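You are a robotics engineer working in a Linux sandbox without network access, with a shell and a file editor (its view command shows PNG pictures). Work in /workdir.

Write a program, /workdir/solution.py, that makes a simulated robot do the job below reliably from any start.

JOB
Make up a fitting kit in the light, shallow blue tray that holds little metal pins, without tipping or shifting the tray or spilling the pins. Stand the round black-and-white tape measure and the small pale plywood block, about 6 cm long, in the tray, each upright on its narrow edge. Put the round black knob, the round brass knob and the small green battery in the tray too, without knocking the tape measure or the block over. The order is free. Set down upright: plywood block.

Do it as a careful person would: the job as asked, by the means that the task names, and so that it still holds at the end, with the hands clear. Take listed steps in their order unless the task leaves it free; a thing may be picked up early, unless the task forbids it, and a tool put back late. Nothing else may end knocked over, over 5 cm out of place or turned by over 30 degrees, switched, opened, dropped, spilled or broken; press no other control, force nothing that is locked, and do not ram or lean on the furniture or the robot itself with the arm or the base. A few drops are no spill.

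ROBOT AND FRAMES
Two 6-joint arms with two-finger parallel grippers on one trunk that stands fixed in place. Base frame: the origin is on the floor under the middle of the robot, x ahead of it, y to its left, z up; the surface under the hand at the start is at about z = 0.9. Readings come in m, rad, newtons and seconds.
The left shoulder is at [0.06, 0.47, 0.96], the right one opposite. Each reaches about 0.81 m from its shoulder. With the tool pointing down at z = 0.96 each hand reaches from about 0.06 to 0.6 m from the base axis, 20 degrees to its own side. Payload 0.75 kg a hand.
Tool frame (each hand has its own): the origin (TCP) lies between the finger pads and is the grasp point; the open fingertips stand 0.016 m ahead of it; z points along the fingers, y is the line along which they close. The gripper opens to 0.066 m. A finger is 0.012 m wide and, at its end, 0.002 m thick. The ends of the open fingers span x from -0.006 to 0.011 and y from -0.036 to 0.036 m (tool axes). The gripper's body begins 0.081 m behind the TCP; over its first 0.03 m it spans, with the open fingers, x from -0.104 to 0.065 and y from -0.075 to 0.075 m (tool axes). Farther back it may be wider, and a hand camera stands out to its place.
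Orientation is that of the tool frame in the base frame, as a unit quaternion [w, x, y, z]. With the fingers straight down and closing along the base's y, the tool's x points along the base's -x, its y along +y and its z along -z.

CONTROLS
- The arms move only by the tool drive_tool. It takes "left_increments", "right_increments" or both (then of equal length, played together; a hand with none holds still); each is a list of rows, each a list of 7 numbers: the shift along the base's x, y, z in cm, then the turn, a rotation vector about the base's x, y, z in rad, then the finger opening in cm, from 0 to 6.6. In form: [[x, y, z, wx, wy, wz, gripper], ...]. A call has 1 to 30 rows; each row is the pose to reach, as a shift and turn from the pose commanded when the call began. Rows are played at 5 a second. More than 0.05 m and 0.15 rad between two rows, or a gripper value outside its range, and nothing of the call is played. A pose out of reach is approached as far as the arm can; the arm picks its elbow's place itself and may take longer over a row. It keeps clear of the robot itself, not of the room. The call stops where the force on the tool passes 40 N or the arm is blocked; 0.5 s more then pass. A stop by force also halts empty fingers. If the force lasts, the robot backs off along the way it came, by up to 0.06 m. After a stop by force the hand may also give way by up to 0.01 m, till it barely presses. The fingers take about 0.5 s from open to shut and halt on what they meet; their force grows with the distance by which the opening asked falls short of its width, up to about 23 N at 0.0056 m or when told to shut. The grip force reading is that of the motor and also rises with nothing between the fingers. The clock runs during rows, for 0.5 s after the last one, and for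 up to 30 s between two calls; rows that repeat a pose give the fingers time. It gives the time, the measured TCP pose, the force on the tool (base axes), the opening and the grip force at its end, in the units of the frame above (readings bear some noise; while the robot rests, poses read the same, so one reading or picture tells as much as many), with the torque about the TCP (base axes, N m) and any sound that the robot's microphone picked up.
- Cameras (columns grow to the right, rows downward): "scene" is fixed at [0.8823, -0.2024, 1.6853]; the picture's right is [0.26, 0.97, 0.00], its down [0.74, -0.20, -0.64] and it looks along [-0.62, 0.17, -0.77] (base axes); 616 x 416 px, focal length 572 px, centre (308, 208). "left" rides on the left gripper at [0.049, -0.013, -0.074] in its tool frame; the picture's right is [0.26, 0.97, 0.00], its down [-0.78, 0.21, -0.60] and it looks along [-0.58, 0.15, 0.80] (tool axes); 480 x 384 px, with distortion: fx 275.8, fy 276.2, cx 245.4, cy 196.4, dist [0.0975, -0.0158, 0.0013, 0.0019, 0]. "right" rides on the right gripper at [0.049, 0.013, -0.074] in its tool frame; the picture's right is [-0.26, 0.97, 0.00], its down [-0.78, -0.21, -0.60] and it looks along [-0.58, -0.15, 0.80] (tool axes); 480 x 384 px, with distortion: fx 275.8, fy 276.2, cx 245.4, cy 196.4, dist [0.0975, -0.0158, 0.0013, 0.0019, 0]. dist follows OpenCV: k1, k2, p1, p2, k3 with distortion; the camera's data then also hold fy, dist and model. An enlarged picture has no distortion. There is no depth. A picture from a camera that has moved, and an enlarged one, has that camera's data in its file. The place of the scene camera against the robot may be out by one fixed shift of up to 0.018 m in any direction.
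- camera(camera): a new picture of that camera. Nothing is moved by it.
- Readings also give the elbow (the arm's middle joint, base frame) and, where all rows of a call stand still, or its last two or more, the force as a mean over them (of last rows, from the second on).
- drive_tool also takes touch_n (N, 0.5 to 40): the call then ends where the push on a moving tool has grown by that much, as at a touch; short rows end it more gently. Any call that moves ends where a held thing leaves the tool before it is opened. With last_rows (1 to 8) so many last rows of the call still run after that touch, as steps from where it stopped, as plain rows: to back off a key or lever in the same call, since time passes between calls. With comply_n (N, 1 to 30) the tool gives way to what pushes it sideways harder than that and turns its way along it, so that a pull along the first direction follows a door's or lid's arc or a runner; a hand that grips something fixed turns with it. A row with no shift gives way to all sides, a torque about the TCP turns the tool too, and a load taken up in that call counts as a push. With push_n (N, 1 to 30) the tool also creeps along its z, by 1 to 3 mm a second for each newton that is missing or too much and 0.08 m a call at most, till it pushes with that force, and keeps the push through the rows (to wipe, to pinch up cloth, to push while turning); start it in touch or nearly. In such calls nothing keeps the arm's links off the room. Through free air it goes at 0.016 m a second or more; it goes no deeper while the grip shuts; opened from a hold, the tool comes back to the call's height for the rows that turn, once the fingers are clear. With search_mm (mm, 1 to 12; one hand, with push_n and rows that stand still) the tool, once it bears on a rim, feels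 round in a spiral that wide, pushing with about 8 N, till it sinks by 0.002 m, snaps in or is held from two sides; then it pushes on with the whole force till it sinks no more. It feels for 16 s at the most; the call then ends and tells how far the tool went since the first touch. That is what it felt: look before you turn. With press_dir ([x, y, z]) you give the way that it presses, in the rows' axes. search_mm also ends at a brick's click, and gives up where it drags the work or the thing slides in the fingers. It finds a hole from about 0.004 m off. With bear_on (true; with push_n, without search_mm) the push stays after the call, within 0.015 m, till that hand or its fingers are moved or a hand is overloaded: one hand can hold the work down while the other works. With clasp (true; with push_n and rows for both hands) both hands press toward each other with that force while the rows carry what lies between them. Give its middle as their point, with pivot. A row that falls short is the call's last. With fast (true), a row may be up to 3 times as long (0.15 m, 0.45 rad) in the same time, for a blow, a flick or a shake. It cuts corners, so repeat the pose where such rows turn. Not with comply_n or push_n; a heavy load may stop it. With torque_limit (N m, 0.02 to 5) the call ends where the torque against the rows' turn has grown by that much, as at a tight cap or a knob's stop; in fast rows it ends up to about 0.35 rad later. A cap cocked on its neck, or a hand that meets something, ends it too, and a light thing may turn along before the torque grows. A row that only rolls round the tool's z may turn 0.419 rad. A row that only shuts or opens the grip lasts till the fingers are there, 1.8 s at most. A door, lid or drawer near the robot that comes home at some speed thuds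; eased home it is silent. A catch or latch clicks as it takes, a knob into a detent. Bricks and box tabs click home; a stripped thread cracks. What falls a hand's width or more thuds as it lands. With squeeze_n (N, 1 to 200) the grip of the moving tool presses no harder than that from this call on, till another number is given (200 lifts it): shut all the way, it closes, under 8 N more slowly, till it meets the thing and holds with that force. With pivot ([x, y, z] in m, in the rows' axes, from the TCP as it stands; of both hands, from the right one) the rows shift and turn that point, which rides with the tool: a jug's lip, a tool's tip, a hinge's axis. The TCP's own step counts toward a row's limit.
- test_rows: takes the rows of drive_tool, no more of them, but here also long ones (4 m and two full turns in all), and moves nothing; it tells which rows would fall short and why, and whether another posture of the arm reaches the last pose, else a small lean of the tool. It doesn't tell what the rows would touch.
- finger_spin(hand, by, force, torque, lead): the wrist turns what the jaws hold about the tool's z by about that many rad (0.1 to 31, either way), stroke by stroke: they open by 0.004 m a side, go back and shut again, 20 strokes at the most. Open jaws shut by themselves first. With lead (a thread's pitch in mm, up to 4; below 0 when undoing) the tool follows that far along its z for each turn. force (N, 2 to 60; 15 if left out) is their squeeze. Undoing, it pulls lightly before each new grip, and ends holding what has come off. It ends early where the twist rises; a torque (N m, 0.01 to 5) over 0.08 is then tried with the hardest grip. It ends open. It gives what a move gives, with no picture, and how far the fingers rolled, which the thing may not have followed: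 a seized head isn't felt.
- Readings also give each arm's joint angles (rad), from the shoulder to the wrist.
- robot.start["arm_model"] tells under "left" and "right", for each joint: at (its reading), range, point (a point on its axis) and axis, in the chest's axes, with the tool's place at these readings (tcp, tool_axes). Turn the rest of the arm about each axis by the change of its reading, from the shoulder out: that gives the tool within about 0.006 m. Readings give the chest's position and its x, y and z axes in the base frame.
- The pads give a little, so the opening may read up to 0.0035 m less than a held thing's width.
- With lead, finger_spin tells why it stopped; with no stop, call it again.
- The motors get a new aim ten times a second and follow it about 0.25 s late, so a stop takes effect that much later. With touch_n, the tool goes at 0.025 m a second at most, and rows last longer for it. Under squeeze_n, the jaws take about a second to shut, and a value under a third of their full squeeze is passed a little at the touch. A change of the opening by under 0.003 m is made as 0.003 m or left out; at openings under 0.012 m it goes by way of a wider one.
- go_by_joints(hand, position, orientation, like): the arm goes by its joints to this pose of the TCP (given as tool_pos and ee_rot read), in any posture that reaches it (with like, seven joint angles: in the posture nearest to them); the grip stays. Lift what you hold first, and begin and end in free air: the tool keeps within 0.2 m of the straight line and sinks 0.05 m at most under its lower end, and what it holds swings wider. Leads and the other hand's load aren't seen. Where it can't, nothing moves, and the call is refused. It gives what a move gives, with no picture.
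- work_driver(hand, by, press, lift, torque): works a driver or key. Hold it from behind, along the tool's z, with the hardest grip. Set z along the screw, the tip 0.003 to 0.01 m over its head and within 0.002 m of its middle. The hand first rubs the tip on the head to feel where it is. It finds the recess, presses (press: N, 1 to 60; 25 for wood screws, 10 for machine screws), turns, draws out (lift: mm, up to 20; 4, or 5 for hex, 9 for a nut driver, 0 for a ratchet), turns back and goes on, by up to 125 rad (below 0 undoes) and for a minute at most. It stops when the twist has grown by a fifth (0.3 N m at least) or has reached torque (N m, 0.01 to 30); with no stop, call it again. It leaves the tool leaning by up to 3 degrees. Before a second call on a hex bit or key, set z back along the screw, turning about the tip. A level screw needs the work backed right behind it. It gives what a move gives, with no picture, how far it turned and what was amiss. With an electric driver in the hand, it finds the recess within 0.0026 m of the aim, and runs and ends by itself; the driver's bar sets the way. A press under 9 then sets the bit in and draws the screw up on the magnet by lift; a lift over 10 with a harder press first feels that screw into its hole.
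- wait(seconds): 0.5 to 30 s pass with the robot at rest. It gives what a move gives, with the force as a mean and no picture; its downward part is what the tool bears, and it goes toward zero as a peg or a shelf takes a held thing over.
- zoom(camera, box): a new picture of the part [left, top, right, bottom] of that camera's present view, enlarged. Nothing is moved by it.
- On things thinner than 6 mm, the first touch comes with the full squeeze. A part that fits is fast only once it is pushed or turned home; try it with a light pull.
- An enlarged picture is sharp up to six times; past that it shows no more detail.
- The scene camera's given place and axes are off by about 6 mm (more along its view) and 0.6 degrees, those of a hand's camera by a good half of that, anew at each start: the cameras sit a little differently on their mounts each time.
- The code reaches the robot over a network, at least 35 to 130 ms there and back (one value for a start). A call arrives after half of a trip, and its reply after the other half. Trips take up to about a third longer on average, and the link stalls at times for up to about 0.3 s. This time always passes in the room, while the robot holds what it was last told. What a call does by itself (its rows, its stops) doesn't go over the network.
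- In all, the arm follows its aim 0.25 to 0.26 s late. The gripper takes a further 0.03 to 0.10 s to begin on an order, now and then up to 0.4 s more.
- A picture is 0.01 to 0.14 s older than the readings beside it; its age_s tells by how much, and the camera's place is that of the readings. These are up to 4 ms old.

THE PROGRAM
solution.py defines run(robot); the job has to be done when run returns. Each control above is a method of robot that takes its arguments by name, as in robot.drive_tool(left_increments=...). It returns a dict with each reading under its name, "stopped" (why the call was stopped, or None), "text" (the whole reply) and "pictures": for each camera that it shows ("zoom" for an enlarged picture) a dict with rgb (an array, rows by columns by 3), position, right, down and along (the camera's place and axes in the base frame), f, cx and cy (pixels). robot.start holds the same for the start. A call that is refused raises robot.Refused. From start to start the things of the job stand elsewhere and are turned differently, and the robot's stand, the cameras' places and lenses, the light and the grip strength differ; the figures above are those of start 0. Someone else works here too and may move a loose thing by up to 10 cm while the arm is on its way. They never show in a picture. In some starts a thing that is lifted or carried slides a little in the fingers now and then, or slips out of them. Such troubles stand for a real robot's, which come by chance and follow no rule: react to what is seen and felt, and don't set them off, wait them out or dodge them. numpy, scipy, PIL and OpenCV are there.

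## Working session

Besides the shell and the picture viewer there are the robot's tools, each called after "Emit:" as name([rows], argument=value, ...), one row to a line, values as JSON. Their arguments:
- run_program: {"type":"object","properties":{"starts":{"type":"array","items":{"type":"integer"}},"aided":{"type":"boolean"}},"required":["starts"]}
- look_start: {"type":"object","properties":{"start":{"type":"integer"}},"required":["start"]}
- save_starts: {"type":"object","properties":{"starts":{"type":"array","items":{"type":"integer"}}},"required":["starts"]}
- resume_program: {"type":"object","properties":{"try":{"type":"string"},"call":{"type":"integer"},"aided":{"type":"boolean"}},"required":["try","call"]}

Start 0 reads:
time_s: 0.0
left_tool_pos: [0.2749, 0.094, 1.1212]
left_ee_rot: [-0.003, 0.0, 1.0, 0.005]
left_wrist_force: [-0.7, -0.8, 0.6]
left_wrist_torque: [0.06, 0.02, -0.03]
left_width: 0.0659
left_gripper_force: 0.1
left_joint angles: [1.052, 0.319, 0.0, 0.93, 0.0, 1.904, 1.051]
left_elbow: [0.135, 0.339, 1.226]
right_tool_pos: [0.306, -0.1783, 1.1554]
right_ee_rot: [-0.003, -0.001, 1.0, -0.002]
right_wrist_force: [-0.3, -0.7, 0.3]
right_wrist_torque: [-0.05, 0.03, 0.01]
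right_width: 0.0659
right_gripper_force: 0.1
right_joint angles: [0.869, 0.148, 0.0, 1.058, 0.003, 1.946, 0.867]
right_elbow: [0.127, -0.3911, 1.2478]
chest position: [0.0001, 0.0, 0.9601]
chest axes: [[1.0, 0.0, 0.0], [0.0, 1.0, 0.0], [0.0, 0.0, 1.0]]
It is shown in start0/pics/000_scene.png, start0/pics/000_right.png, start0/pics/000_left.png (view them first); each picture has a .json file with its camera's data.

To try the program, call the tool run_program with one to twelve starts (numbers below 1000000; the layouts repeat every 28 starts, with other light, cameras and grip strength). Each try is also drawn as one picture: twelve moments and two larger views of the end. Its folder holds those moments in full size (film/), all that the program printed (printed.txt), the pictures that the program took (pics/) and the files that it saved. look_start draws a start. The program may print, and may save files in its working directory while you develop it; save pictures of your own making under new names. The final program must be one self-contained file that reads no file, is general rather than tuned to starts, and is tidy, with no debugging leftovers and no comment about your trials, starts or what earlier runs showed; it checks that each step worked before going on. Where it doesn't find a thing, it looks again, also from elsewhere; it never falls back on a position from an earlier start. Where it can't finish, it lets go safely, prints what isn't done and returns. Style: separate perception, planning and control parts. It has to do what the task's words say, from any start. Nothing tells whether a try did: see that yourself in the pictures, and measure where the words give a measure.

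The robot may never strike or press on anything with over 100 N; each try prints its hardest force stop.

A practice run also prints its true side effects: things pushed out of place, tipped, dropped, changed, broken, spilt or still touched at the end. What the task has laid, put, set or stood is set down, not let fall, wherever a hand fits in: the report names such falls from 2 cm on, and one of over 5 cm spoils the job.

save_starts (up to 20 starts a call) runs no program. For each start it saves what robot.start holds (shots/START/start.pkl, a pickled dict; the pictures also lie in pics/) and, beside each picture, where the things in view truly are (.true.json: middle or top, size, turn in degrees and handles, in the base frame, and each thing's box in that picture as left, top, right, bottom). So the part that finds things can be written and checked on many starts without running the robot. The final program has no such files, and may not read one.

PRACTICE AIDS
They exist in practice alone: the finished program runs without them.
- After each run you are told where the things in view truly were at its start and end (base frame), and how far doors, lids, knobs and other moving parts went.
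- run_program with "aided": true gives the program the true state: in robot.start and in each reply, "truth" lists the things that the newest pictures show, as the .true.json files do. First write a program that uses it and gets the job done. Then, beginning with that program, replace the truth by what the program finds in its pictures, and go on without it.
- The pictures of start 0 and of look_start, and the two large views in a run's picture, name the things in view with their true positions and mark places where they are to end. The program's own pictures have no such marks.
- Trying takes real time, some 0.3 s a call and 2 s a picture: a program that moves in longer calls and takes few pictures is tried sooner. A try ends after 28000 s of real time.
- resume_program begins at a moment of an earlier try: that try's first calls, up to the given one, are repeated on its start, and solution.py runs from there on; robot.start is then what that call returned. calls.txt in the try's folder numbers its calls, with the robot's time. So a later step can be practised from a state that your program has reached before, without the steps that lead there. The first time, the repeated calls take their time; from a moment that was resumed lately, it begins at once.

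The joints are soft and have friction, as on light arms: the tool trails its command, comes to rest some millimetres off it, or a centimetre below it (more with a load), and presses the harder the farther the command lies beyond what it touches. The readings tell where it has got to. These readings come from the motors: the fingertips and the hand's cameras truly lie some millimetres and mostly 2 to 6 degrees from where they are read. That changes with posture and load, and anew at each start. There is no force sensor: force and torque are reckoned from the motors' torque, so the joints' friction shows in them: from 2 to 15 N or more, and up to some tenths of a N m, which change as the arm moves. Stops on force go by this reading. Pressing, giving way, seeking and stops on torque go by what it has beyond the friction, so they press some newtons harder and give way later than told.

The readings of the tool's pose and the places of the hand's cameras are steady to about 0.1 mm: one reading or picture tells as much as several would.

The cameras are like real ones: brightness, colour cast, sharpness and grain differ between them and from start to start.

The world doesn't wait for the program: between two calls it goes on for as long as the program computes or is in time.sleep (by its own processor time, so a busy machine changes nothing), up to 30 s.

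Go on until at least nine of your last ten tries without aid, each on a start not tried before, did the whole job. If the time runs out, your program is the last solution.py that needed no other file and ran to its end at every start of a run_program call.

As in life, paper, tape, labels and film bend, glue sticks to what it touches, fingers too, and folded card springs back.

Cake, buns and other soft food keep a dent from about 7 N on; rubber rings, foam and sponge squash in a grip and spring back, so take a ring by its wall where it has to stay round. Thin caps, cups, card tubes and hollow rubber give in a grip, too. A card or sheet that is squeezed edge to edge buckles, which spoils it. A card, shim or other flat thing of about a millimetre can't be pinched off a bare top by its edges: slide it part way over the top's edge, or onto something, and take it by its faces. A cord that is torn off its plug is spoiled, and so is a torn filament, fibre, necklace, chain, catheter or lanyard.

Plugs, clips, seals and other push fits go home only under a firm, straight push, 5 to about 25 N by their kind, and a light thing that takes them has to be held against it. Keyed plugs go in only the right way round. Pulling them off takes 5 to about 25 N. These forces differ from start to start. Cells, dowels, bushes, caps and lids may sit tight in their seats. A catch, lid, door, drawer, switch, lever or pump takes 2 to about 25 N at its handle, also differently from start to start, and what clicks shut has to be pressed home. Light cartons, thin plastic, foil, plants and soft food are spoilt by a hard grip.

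```bash
cd /workdir; ls -laR . | head -50; cat start0/pics/*.json; nproc; free -g; python3 -V; pip list 2>/dev/null
```

```text
.:
total 16
drwxr-xr-x  4 agent agent 4096 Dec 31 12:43 .
drwxr-xr-x 22 root  root  4096 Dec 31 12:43 ..
drwxr-xr-x  2 agent agent 4096 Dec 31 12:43 pics
drwxr-xr-x  3 agent agent 4096 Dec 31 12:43 start0

./pics:
total 8
drwxr-xr-x 2 agent agent 4096 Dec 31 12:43 .
drwxr-xr-x 4 agent agent 4096 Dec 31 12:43 ..

./start0:
total 12
drwxr-xr-x 3 agent agent 4096 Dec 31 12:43 .
drwxr-xr-x 4 agent agent 4096 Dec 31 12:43 ..
drwxr-xr-x 2 agent agent 4096 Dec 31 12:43 pics

./start0/pics:
total 956
drwxr-xr-x 2 agent agent   4096 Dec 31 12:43 .
drwxr-xr-x 3 agent agent   4096 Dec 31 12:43 ..
-rw-r--r-- 1 agent agent    275 Jan  1  1970 000_left.json
-rw-r--r-- 1 agent agent 276222 Jan  1  1970 000_left.png
-rw-r--r-- 1 agent agent    279 Jan  1  1970 000_right.json
-rw-r--r-- 1 agent agent 307759 Jan  1  1970 000_right.png
-rw-r--r-- 1 agent agent    194 Jan  1  1970 000_scene.json
-rw-r--r-- 1 agent agent 368599 Jan  1  1970 000_scene.png
{"position": [0.2263, 0.0804, 1.1958], "right": [-0.2572, 0.9663, 0.0109], "down": [0.778, 0.2004, 0.5954], "along": [0.5732, 0.1617, -0.8033], "f": 275.8, "cx": 245.4, "cy": 196.4, "fy": 276.2, "dist": [0.0975, -0.0158, 0.0013, 0.0019, 0], "model": "radial", "age_s": 0.054}{"position": [0.2586, -0.1648, 1.2288], "right": [0.2538, 0.9672, -0.0083], "down": [0.7807, -0.1998, 0.5921], "along": [0.5711, -0.1567, -0.8058], "f": 275.8, "cx": 245.4, "cy": 196.4, "fy": 276.2, "dist": [0.0975, -0.0158, 0.0013, 0.0019, 0], "model": "radial", "age_s": 0.028}{"position": [0.8823, -0.2024, 1.6853], "right": [0.2608, 0.9654, 0.0], "down": [0.74, -0.1999, -0.6423], "along": [-0.62, 0.1675, -0.7665], "f": 571.5, "cx": 308.0, "cy":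 208.0, "age_s": 0.069}2
               total        used        free      shared  buff/cache   available
Mem:               3           0           3           0           0           3
Swap:              0           0           0
Python 3.13.15
```

View /workdir/start0/pics/000_scene.png

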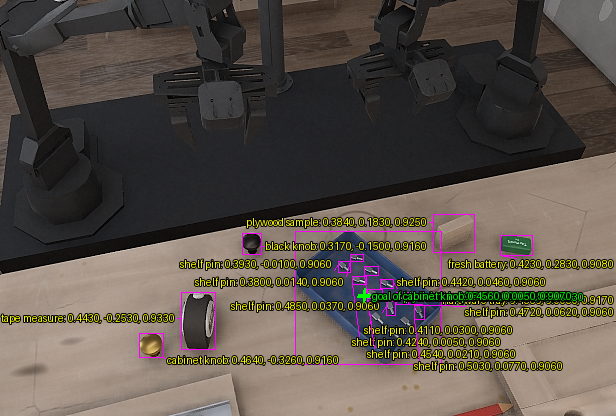

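View /workdir/start0/pics/000_right.png

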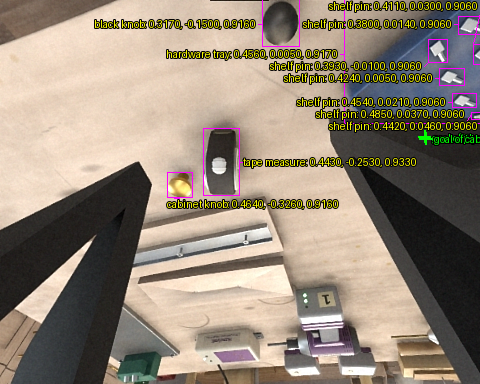

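View /workdir/start0/pics/000_left.png

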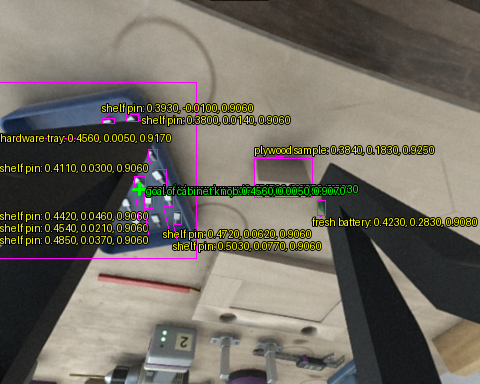

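Emit:
save_starts(starts=[0,1,2,3,4,5,6,7,8,9,10,11,12,13,14,15,16,17,18,19])

```text
shots/0: start.pkl, pics/000_scene.true.json, pics/000_right.true.json, pics/000_left.true.json
shots/1: start.pkl, pics/000_scene.true.json, pics/000_right.true.json, pics/000_left.true.json
shots/2: start.pkl, pics/000_scene.true.json, pics/000_right.true.json, pics/000_left.true.json
shots/3: start.pkl, pics/000_scene.true.json, pics/000_right.true.json, pics/000_left.true.json
shots/4: start.pkl, pics/000_scene.true.json, pics/000_right.true.json, pics/000_left.true.json
shots/5: start.pkl, pics/000_scene.true.json, pics/000_right.true.json, pics/000_left.true.json
shots/6: start.pkl, pics/000_scene.true.json, pics/000_right.true.json, pics/000_left.true.json
shots/7: start.pkl, pics/000_scene.true.json, pics/000_right.true.json, pics/000_left.true.json
shots/8: start.pkl, pics/000_scene.true.json, pics/000_right.true.json, pics/000_left.true.json
shots/9: start.pkl, pics/000_scene.true.json, pics/000_right.true.json, pics/000_left.true.json
shots/10: start.pkl, pics/000_scene.true.json, pics/000_right.true.json, pics/000_left.true.json
shots/11: start.pkl, pics/000_scene.true.json, pics/000_right.true.json, pics/000_left.true.json
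shots/12: start.pkl, pics/000_scene.true.json, pics/000_right.true.json, pics/000_left.true.json
shots/13: start.pkl, pics/000_scene.true.json, pics/000_right.true.json, pics/000_left.true.json
shots/14: start.pkl, pics/000_scene.true.json, pics/000_right.true.json, pics/000_left.true.json
shots/15: start.pkl, pics/000_scene.true.json, pics/000_right.true.json, pics/000_left.true.json
shots/16: start.pkl, pics/000_scene.true.json, pics/000_right.true.json, pics/000_left.true.json
shots/17: start.pkl, pics/000_scene.true.json, pics/000_right.true.json, pics/000_left.true.json
shots/18: start.pkl, pics/000_scene.true.json, pics/000_right.true.json, pics/000_left.true.json
shots/19: start.pkl, pics/000_scene.true.json, pics/000_right.true.json, pics/000_left.true.json
```

```bash
cd /workdir; ls -R shots | head -30; python3 -c "import numpy, scipy, cv2, PIL; print(numpy.__version__, scipy.__version__, cv2.__version__, PIL.__version__)"; python3 -c "import matplotlib"; python3 -c "import torch"; python3 -c "import sklearn"; which gcc g++ cc
```

```text
shots:
0
1
10
11
12
13
14
15
16
17
18
19
2
3
4
5
6
7
8
9

shots/0:
pics
start.pkl

shots/0/pics:
000_left.json
000_left.png
000_left.true.json
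2.3.5 1.16.1 4.12.0 12.3.0Traceback (most recent call last):
  File "<string>", line 1, in <module>
    import matplotlib
ModuleNotFoundError: No module named 'matplotlib'
Traceback (most recent call last):
  File "<string>", line 1, in <module>
    import torch
ModuleNotFoundError: No module named 'torch'
Traceback (most recent call last):
  File "<string>", line 1, in <module>
    import sklearn
ModuleNotFoundError: No module named 'sklearn'
which: no gcc in (/usr/local/sbin:/usr/local/bin:/usr/sbin:/usr/bin:/sbin:/bin)
which: no g++ in (/usr/local/sbin:/usr/local/bin:/usr/sbin:/usr/bin:/sbin:/bin)
which: no cc in (/usr/local/sbin:/usr/local/bin:/usr/sbin:/usr/bin:/sbin:/bin)
```

```bash
cd /workdir; cat shots/0/pics/000_scene.true.json; echo; python3 -c "
import pickle
d=pickle.load(open('shots/0/start.pkl','rb'))
for k,v in d.items():
    if k=='pictures':
        for c,p in v.items(): print(c,{a:(b if a!='rgb' else b.shape) for a,b in p.items()})
    else: print(k,repr(v))
"
```

```text
{"time_s": 0.0, "things": [{"name": "tape measure", "centre": [0.443, -0.253, 0.933], "size": [0.072, 0.032, 0.067], "yaw": 163.0, "tilt": 1, "foot_top_z": [0.9, 0.967], "box": [181, 292, 215, 349]}, {"name": "hardware tray", "top": [0.456, 0.005, 0.903], "size": [0.176, 0.106], "yaw": -153.0}, {"name": "plywood sample", "centre": [0.384, 0.183, 0.925], "size": [0.018, 0.06, 0.05], "yaw": -168.0, "tilt": 0, "foot_top_z": [0.9, 0.95], "box": [433, 214, 474, 252]}, {"name": "fresh battery", "centre": [0.423, 0.283, 0.908], "size": [0.048, 0.026, 0.017], "yaw": -116.0, "tilt": 0, "foot_top_z": [0.9, 0.917], "box": [500, 235, 532, 255]}, {"name": "hardware tray", "centre": [0.456, 0.005, 0.917], "size": [0.2, 0.13, 0.035], "yaw": -151.0, "tilt": 0, "foot_top_z": [0.9, 0.935], "box": [295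, 231, 441, 364]}, {"name": "black knob", "centre": [0.317, -0.15, 0.916], "size": [0.032, 0.032, 0.032], "yaw": 166.0, "tilt": 0, "foot_top_z": [0.9, 0.932], "box": [242, 233, 261, 254]}, {"name": "cabinet knob", "centre": [0.464, -0.326, 0.916], "size": [0.032, 0.032, 0.032], "yaw": 20.0, "tilt": 0, "foot_top_z": [0.9, 0.932], "box": [139, 333, 163, 357]}, {"name": "shelf pin", "centre": [0.38, 0.014, 0.906], "size": [0.022, 0.009, 0.005], "yaw": -125.0, "tilt": 0, "foot_top_z": [0.904, 0.909], "box": [350, 254, 363, 261]}, {"name": "shelf pin", "centre": [0.411, 0.03, 0.906], "size": [0.022, 0.009, 0.005], "yaw": -135.0, "tilt": 0, "foot_top_z": [0.904, 0.909], "box": [364, 266, 378, 275]}, {"name": "shelf pin", "centre": [0.393, -0.01, 0.906], "size": [0.022, 0.009, 0.005], "yaw": -151.0, "tilt": 0, "foot_top_z": [0.904, 0.909], "box": [338, 261, 350, 272]}, {"name": "shelf pin", "centre": [0.442, 0.046, 0.906], "size": [0.022, 0.009, 0.005], "yaw": -137.0, "tilt": 0, "foot_top_z": [0.904, 0.909], "box": [380, 279, 393, 288]}, {"name": "shelf pin", "centre": [0.424, 0.005, 0.906], "size": [0.022, 0.009, 0.005], "yaw": -127.0, "tilt": 0, "foot_top_z": [0.904, 0.909], "box": [352, 276, 366, 284]}, {"name": "shelf pin", "centre": [0.454, 0.021, 0.906], "size": [0.022, 0.009, 0.005], "yaw": -127.0, "tilt": 0, "foot_top_z": [0.904, 0.909], "box": [367, 289, 382, 298]}, {"name": "shelf pin", "centre": [0.472, 0.062, 0.906], "size": [0.022, 0.009, 0.005], "yaw": -157.0, "tilt": 0, "foot_top_z": [0.904, 0.909], "box": [396, 292, 408, 304]}, {"name": "shelf pin", "centre": [0.485, 0.037, 0.906], "size": [0.022, 0.009, 0.005], "yaw": -179.0, "tilt": 0, "foot_top_z": [0.904, 0.909], "box": [386, 301, 395, 315]}, {"name": "shelf pin", "centre": [0.503, 0.077, 0.906], "size": [0.022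, 0.009, 0.005], "yaw": -175.0, "tilt": 0, "foot_top_z": [0.904, 0.909], "box": [414, 305, 424, 319]}]}
stopped None
text 'time_s: 0.0\nleft_tool_pos: [0.2749, 0.094, 1.1212]\nleft_ee_rot: [-0.003, 0.0, 1.0, 0.005]\nleft_wrist_force: [-0.7, -0.8, 0.6]\nleft_wrist_torque: [0.06, 0.02, -0.03]\nleft_width: 0.0659\nleft_gripper_force: 0.1\nleft_joint angles: [1.052, 0.319, 0.0, 0.93, 0.0, 1.904, 1.051]\nleft_elbow: [0.135, 0.339, 1.226]\nright_tool_pos: [0.306, -0.1783, 1.1554]\nright_ee_rot: [-0.003, -0.001, 1.0, -0.002]\nright_wrist_force: [-0.3, -0.7, 0.3]\nright_wrist_torque: [-0.05, 0.03, 0.01]\nright_width: 0.0659\nright_gripper_force: 0.1\nright_joint angles: [0.869, 0.148, 0.0, 1.058, 0.003, 1.946, 0.867]\nright_elbow: [0.127, -0.3911, 1.2478]\nchest position: [0.0001, 0.0, 0.9601]\nchest axes: [[1.0, 0.0, 0.0], [0.0, 1.0, 0.0], [0.0, 0.0, 1.0]]'
time_s 0.0
left_tool_pos [0.2749, 0.094, 1.1212]
left_ee_rot [-0.003, 0.0, 1.0, 0.005]
left_wrist_force [-0.7, -0.8, 0.6]
left_wrist_torque [0.06, 0.02, -0.03]
left_width 0.0659
left_gripper_force 0.1
left_joint angles [1.052, 0.319, 0.0, 0.93, 0.0, 1.904, 1.051]
left_elbow [0.135, 0.339, 1.226]
right_tool_pos [0.306, -0.1783, 1.1554]
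right_ee_rot [-0.003, -0.001, 1.0, -0.002]
right_wrist_force [-0.3, -0.7, 0.3]
right_wrist_torque [-0.05, 0.03, 0.01]
right_width 0.0659
right_gripper_force 0.1
right_joint angles [0.869, 0.148, 0.0, 1.058, 0.003, 1.946, 0.867]
right_elbow [0.127, -0.3911, 1.2478]
chest position [0.0001, 0.0, 0.9601]
chest axes [[1.0, 0.0, 0.0], [0.0, 1.0, 0.0], [0.0, 0.0, 1.0]]
scene {'position': array([ 0.8823, -0.2024,  1.6853]), 'right': array([0.2608, 0.9654, 0.    ]), 'down': array([ 0.74  , -0.1999, -0.6423]), 'along': array([-0.62  ,  0.1675, -0.7665]), 'f': 571.5, 'cx': 308.0, 'cy': 208.0, 'age_s': 0.069, 'rgb': (416, 616, 3)}
right {'position': array([ 0.2586, -0.1648,  1.2288]), 'right': array([ 0.2538,  0.9672, -0.0083]), 'down': array([ 0.7807, -0.1998,  0.5921]), 'along': array([ 0.5711, -0.1567, -0.8058]), 'f': 275.8, 'cx': 245.4, 'cy': 196.4, 'fy': 276.2, 'dist': array([ 0.0975, -0.0158,  0.0013,  0.0019,  0.    ]), 'model': 'radial', 'age_s': 0.028, 'rgb': (384, 480, 3)}
left {'position': array([0.2263, 0.0804, 1.1958]), 'right': array([-0.2572,  0.9663,  0.0109]), 'down': array([0.778 , 0.2004, 0.5954]), 'along': array([ 0.5732,  0.1617, -0.8033]), 'f': 275.8, 'cx': 245.4, 'cy': 196.4, 'fy': 276.2, 'dist': array([ 0.0975, -0.0158,  0.0013,  0.0019,  0.    ]), 'model': 'radial', 'age_s': 0.054, 'rgb': (384, 480, 3)}
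arm_model {'left': {'at': [1.05174, 0.31922, 0.0, 0.93009, -0.00052, 1.90415, 1.05104], 'range': [[-3.05433, 3.05433], [-1.81514, 1.22173], [0.0, 0.0], [0.03491, 3.10669], [-3.05433, 3.05433], [-1.8326, 2.19911], [-3.05433, 3.05433]], 'point': [[0.06, 0.47, -0.048], [0.06, 0.47, 0.0], [0.06, 0.47, 0.0], [0.1348, 0.3391, 0.2661], [0.2289, 0.1744, 0.3293], [0.2759, 0.092, 0.3609], [0.2754, 0.0931, 0.2562]], 'axis': [[0.0, 0.0, -1.0], [0.8683, 0.496, 0.0], [0.0, 0.0, 0.0], [0.8683, 0.496, 0.0], [-0.4706, 0.8238, -0.316], [0.8682, 0.4962, 0.0005], [0.0054, -0.0105, 0.9999]], 'slides': [False, False, False, False, False, False, False], 'tcp': [0.2749, 0.0941, 0.1612], 'tool_axes': [[-1.0, -0.0002, 0.0046], [-0.0001, 0.9999, 0.0105], [-0.0046, 0.0105, -0.9999]]}, 'right': {'at': [0.869, 0.148, 0.0, 1.05767, 0.00297, 1.94587, 0.86795], 'range': [[-3.05433, 3.05433], [-1.81514, 1.22173], [0.0, 0.0], [0.03491, 3.10669], [-3.05433, 3.05433], [-1.8326, 2.19911], [-3.05433, 3.05433]], 'point': [[0.06, -0.47, -0.0481], [0.06, -0.47, 0.0], [0.06, -0.47, 0.0], [0.1266, -0.3912, 0.2879], [0.2472, -0.2486, 0.3594], [0.3075, -0.1772, 0.3951], [0.3066, -0.1779, 0.2903]], 'axis': [[0.0, 0.0, 1.0], [-0.7637, 0.6456, 0.0], [0.0, 0.0, 0.0], [-0.7637, 0.6456, 0.0], [0.603, 0.7134, 0.3571], [-0.7644, 0.6448, 0.0028], [-0.0086, -0.0059, -0.9999]], 'slides': [False, False, False, False, False, False, False], 'tcp': [0.3059, -0.1784, 0.1953], 'tool_axes': [[-1.0, -0.0014, 0.0078], [-0.0014, 1.0, -0.0059], [-0.0078, -0.0059, -1.0]]}}
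```

```bash
cd /workdir; mkdir -p work; python3 -c "
from PIL import Image
for n,rng in enumerate([range(0,9),range(9,18)]):
    W=Image.new('RGB',(616*3,416*3))
    for i,s in enumerate(rng):
        W.paste(Image.open(f'shots/{s}/pics/000_scene.png'),((i%3)*616,(i//3)*416))
    W.save(f'work/m{n}.png')
"
```

```text
(no output)
```

View /workdir/work/m0.png

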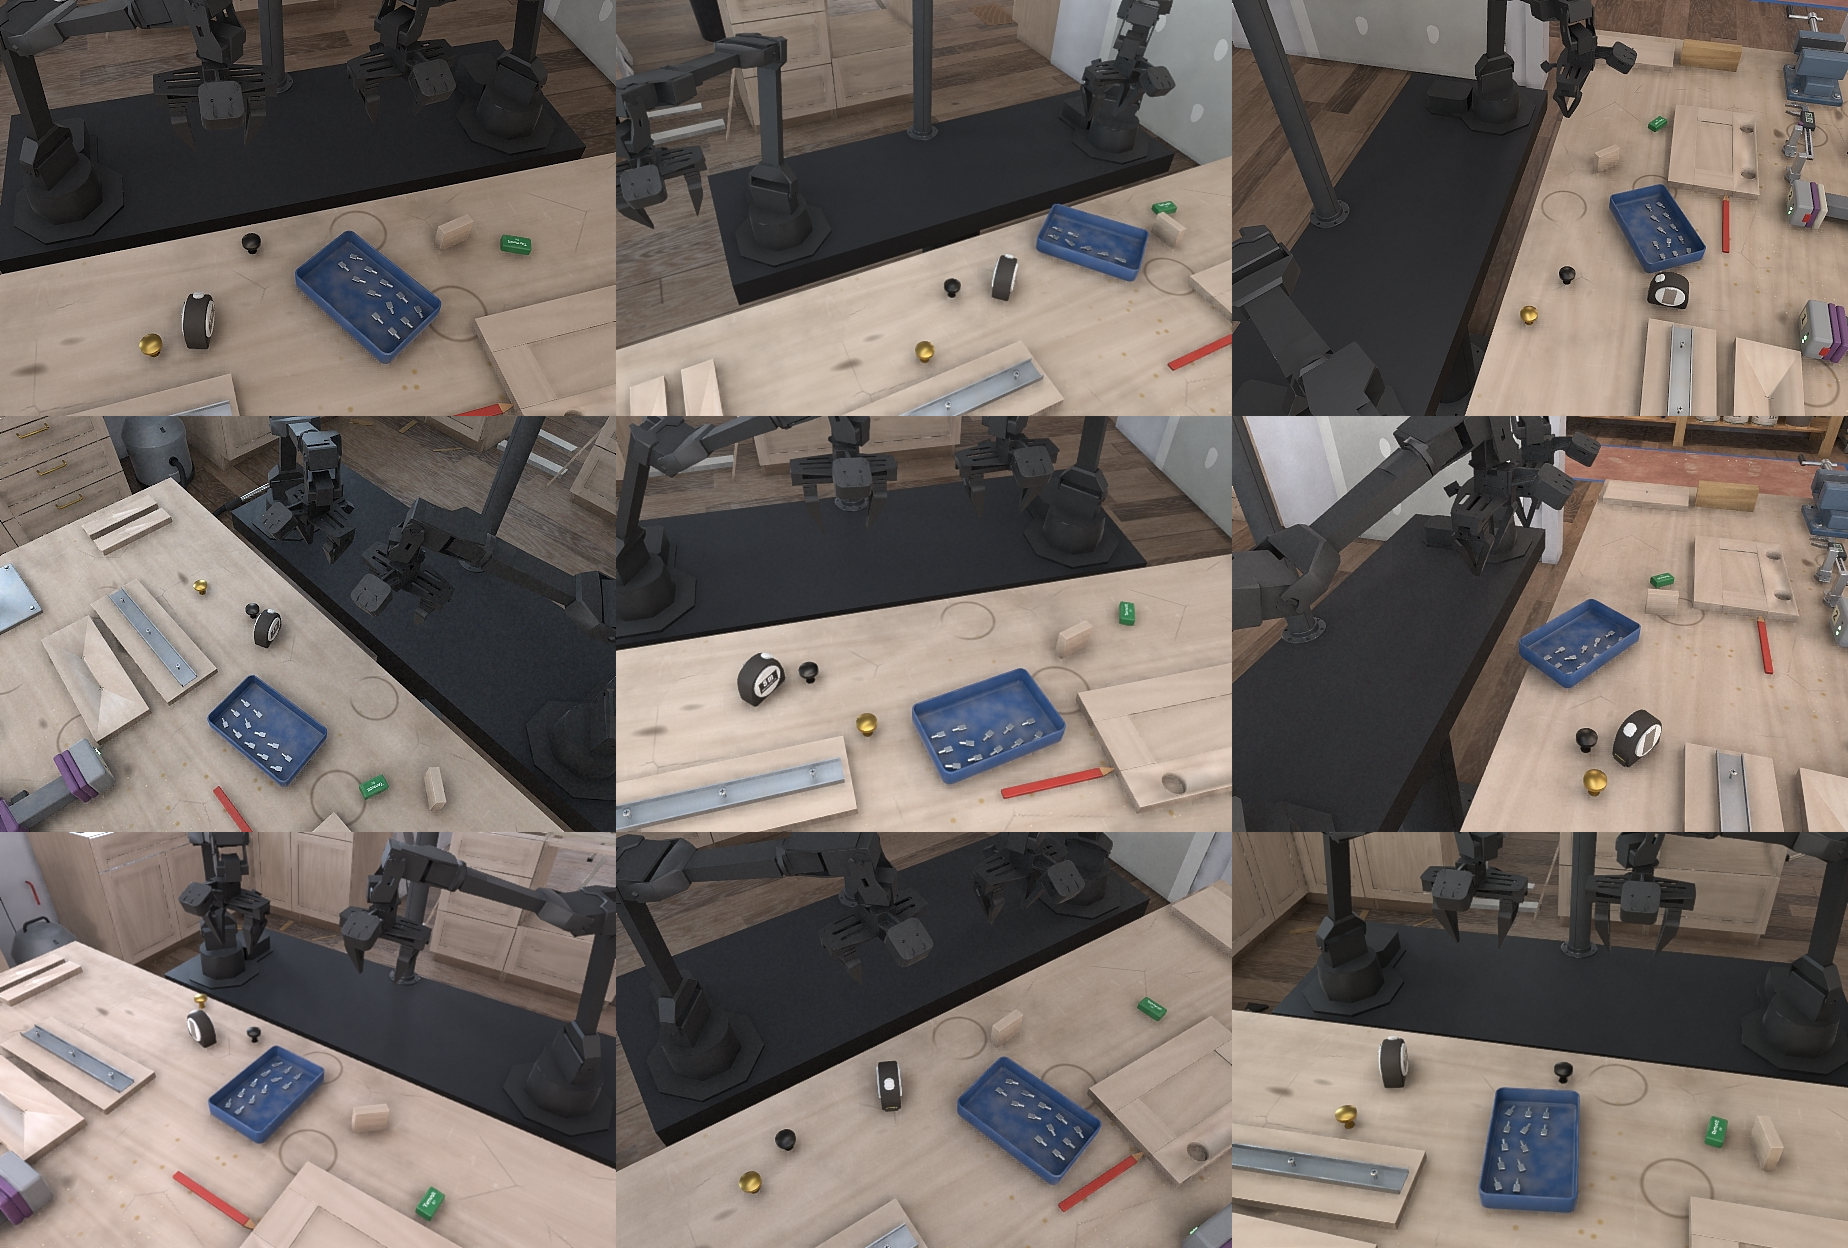

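```bash
cd /workdir; cat > work/common.py <<'E'
import json,pickle,numpy as np,os
def truth(s):
    out=[]
    for c in ('scene','left','right'):
        for t in json.load(open(f'/workdir/shots/{s}/pics/000_{c}.true.json'))['things']:
            key=(t['name'],tuple(t.get('centre',t.get('top'))),'top' in t)
            if key not in [k for k,_ in out]: out.append((key,t))
    return [t for _,t in out]
def start(s): return pickle.load(open(f'/workdir/shots/{s}/start.pkl','rb'))
def allstarts(): return sorted(int(x) for x in os.listdir('/workdir/shots'))
E
cd work; python3 -c "
from common import *
for s in allstarts():
    T=truth(s); d=start(s)
    print('---',s,d['left_tool_pos'],d['right_tool_pos'],d['chest position'],d['pictures']['scene']['position'],d['pictures']['scene']['f'],d['pictures']['left']['f'])
    for t in T:
        if t['name']!='shelf pin' and 'centre' in t: print('  ',t['name'][:10],t['centre'],t['size'] if s==0 or True else '',t['yaw'],t['tilt'])
" | head -80
```

```text
--- 0 [0.2749, 0.094, 1.1212] [0.306, -0.1783, 1.1554] [0.0001, 0.0, 0.9601] [ 0.8823 -0.2024  1.6853] 571.5 275.8
   tape measu [0.443, -0.253, 0.933] [0.072, 0.032, 0.067] 163.0 1
   plywood sa [0.384, 0.183, 0.925] [0.018, 0.06, 0.05] -168.0 0
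   fresh batt [0.423, 0.283, 0.908] [0.048, 0.026, 0.017] -116.0 0
   hardware t [0.456, 0.005, 0.917] [0.2, 0.13, 0.035] -151.0 0
   black knob [0.317, -0.15, 0.916] [0.032, 0.032, 0.032] 166.0 0
   cabinet kn [0.464, -0.326, 0.916] [0.032, 0.032, 0.032] 20.0 0
--- 1 [0.3062, 0.1777, 1.1216] [0.2641, -0.6452, 1.1146] [-0.0003, 0.0, 0.9599] [ 1.0101 -0.5437  1.668 ] 526.8 275.8
   tape measu [0.456, -0.129, 0.933] [0.072, 0.032, 0.067] 137.0 1
   plywood sa [0.479, 0.25, 0.925] [0.018, 0.06, 0.05] 94.0 0
   fresh batt [0.408, 0.314, 0.908] [0.048, 0.026, 0.017] 81.0 0
   hardware t [0.435, 0.091, 0.917] [0.2, 0.13, 0.035] 39.0 0
   black knob [0.433, -0.227, 0.916] [0.032, 0.032, 0.032] 36.0 0
   cabinet kn [0.54, -0.331, 0.916] [0.032, 0.032, 0.032] 120.0 0
--- 2 [0.3157, 0.162, 1.1211] [0.2739, -0.6319, 1.1131] [0.0, -0.0001, 0.9599] [ 0.4615 -0.7799  1.8096] 571.5 275.8
   tape measu [0.563, -0.113, 0.933] [0.072, 0.032, 0.067] -180.0 1
   plywood sa [0.395, 0.236, 0.925] [0.018, 0.06, 0.05] -46.0 0
   fresh batt [0.501, 0.417, 0.908] [0.048, 0.026, 0.017] -124.0 0
   hardware t [0.524, 0.054, 0.917] [0.2, 0.13, 0.035] 120.0 0
   black knob [0.37, -0.113, 0.916] [0.032, 0.032, 0.032] -25.0 0
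   cabinet kn [0.32, -0.218, 0.916] [0.032, 0.032, 0.032] -106.0 0
   face frame [0.46, -0.675, 0.909] [0.05, 0.2, 0.019] -90.0 0
   face frame [0.46, -0.75, 0.909] [0.05, 0.2, 0.019] -90.0 0
--- 3 [0.2705, 0.1062, 1.1213] [0.2774, -0.0866, 1.1213] [-0.0002, 0.0, 0.96] [0.7026 0.386  1.7498] 464.8 275.8
   tape measu [0.393, -0.128, 0.933] [0.072, 0.032, 0.067] -155.0 1
   plywood sa [0.383, 0.337, 0.925] [0.018, 0.06, 0.05] -38.0 0
   fresh batt [0.456, 0.263, 0.908] [0.048, 0.026, 0.017] -16.0 0
   hardware t [0.534, 0.054, 0.917] [0.2, 0.13, 0.035] 101.0 0
   black knob [0.386, -0.194, 0.916] [0.032, 0.032, 0.032] 94.0 0
   cabinet kn [0.436, -0.332, 0.916] [0.032, 0.032, 0.032] 139.0 0
--- 4 [0.3039, 0.1832, 1.122] [0.2827, -0.0652, 1.1205] [-0.0, -0.0001, 0.9601] [ 1.026  -0.1256  1.634 ] 571.5 275.8
   tape measu [0.405, -0.233, 0.933] [0.072, 0.032, 0.067] 134.0 1
   plywood sa [0.436, 0.289, 0.925] [0.018, 0.06, 0.05] 18.0 0
   fresh batt [0.383, 0.422, 0.908] [0.048, 0.026, 0.017] 154.0 0
   hardware t [0.562, 0.093, 0.917] [0.2, 0.13, 0.035] 100.0 0
   black knob [0.402, -0.158, 0.916] [0.032, 0.032, 0.032] 179.0 0
   cabinet kn [0.525, -0.084, 0.916] [0.032, 0.032, 0.032] 56.0 0Traceback (most recent call last):
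  File "<string>", line 7, in <module>
    if t['name']!='shelf pin' and 'centre' in t: print('  ',t['name'][:10],t['centre'],t['size'] if s==0 or True else '',t['yaw'],t['tilt'])
                                                                                       ~^^^^^^^^
KeyError: 'size'
```

Emit:
save_starts(starts=[20,21,22,23,24,25,26,27,28,29,30,31,32,33,34,35,36,37,38,39])

```text
shots/20: start.pkl, pics/000_scene.true.json, pics/000_right.true.json, pics/000_left.true.json
shots/21: start.pkl, pics/000_scene.true.json, pics/000_right.true.json, pics/000_left.true.json
shots/22: start.pkl, pics/000_scene.true.json, pics/000_right.true.json, pics/000_left.true.json
shots/23: start.pkl, pics/000_scene.true.json, pics/000_right.true.json, pics/000_left.true.json
shots/24: start.pkl, pics/000_scene.true.json, pics/000_right.true.json, pics/000_left.true.json
shots/25: start.pkl, pics/000_scene.true.json, pics/000_right.true.json, pics/000_left.true.json
shots/26: start.pkl, pics/000_scene.true.json, pics/000_right.true.json, pics/000_left.true.json
shots/27: start.pkl, pics/000_scene.true.json, pics/000_right.true.json, pics/000_left.true.json
shots/28: start.pkl, pics/000_scene.true.json, pics/000_right.true.json, pics/000_left.true.json
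shots/29: start.pkl, pics/000_scene.true.json, pics/000_right.true.json, pics/000_left.true.json
shots/30: start.pkl, pics/000_scene.true.json, pics/000_right.true.json, pics/000_left.true.json
shots/31: start.pkl, pics/000_scene.true.json, pics/000_right.true.json, pics/000_left.true.json
shots/32: start.pkl, pics/000_scene.true.json, pics/000_right.true.json, pics/000_left.true.json
shots/33: start.pkl, pics/000_scene.true.json, pics/000_right.true.json, pics/000_left.true.json
shots/34: start.pkl, pics/000_scene.true.json, pics/000_right.true.json, pics/000_left.true.json
shots/35: start.pkl, pics/000_scene.true.json, pics/000_right.true.json, pics/000_left.true.json
shots/36: start.pkl, pics/000_scene.true.json, pics/000_right.true.json, pics/000_left.true.json
shots/37: start.pkl, pics/000_scene.true.json, pics/000_right.true.json, pics/000_left.true.json
shots/38: start.pkl, pics/000_scene.true.json, pics/000_right.true.json, pics/000_left.true.json
shots/39: start.pkl, pics/000_scene.true.json, pics/000_right.true.json, pics/000_left.true.json
```

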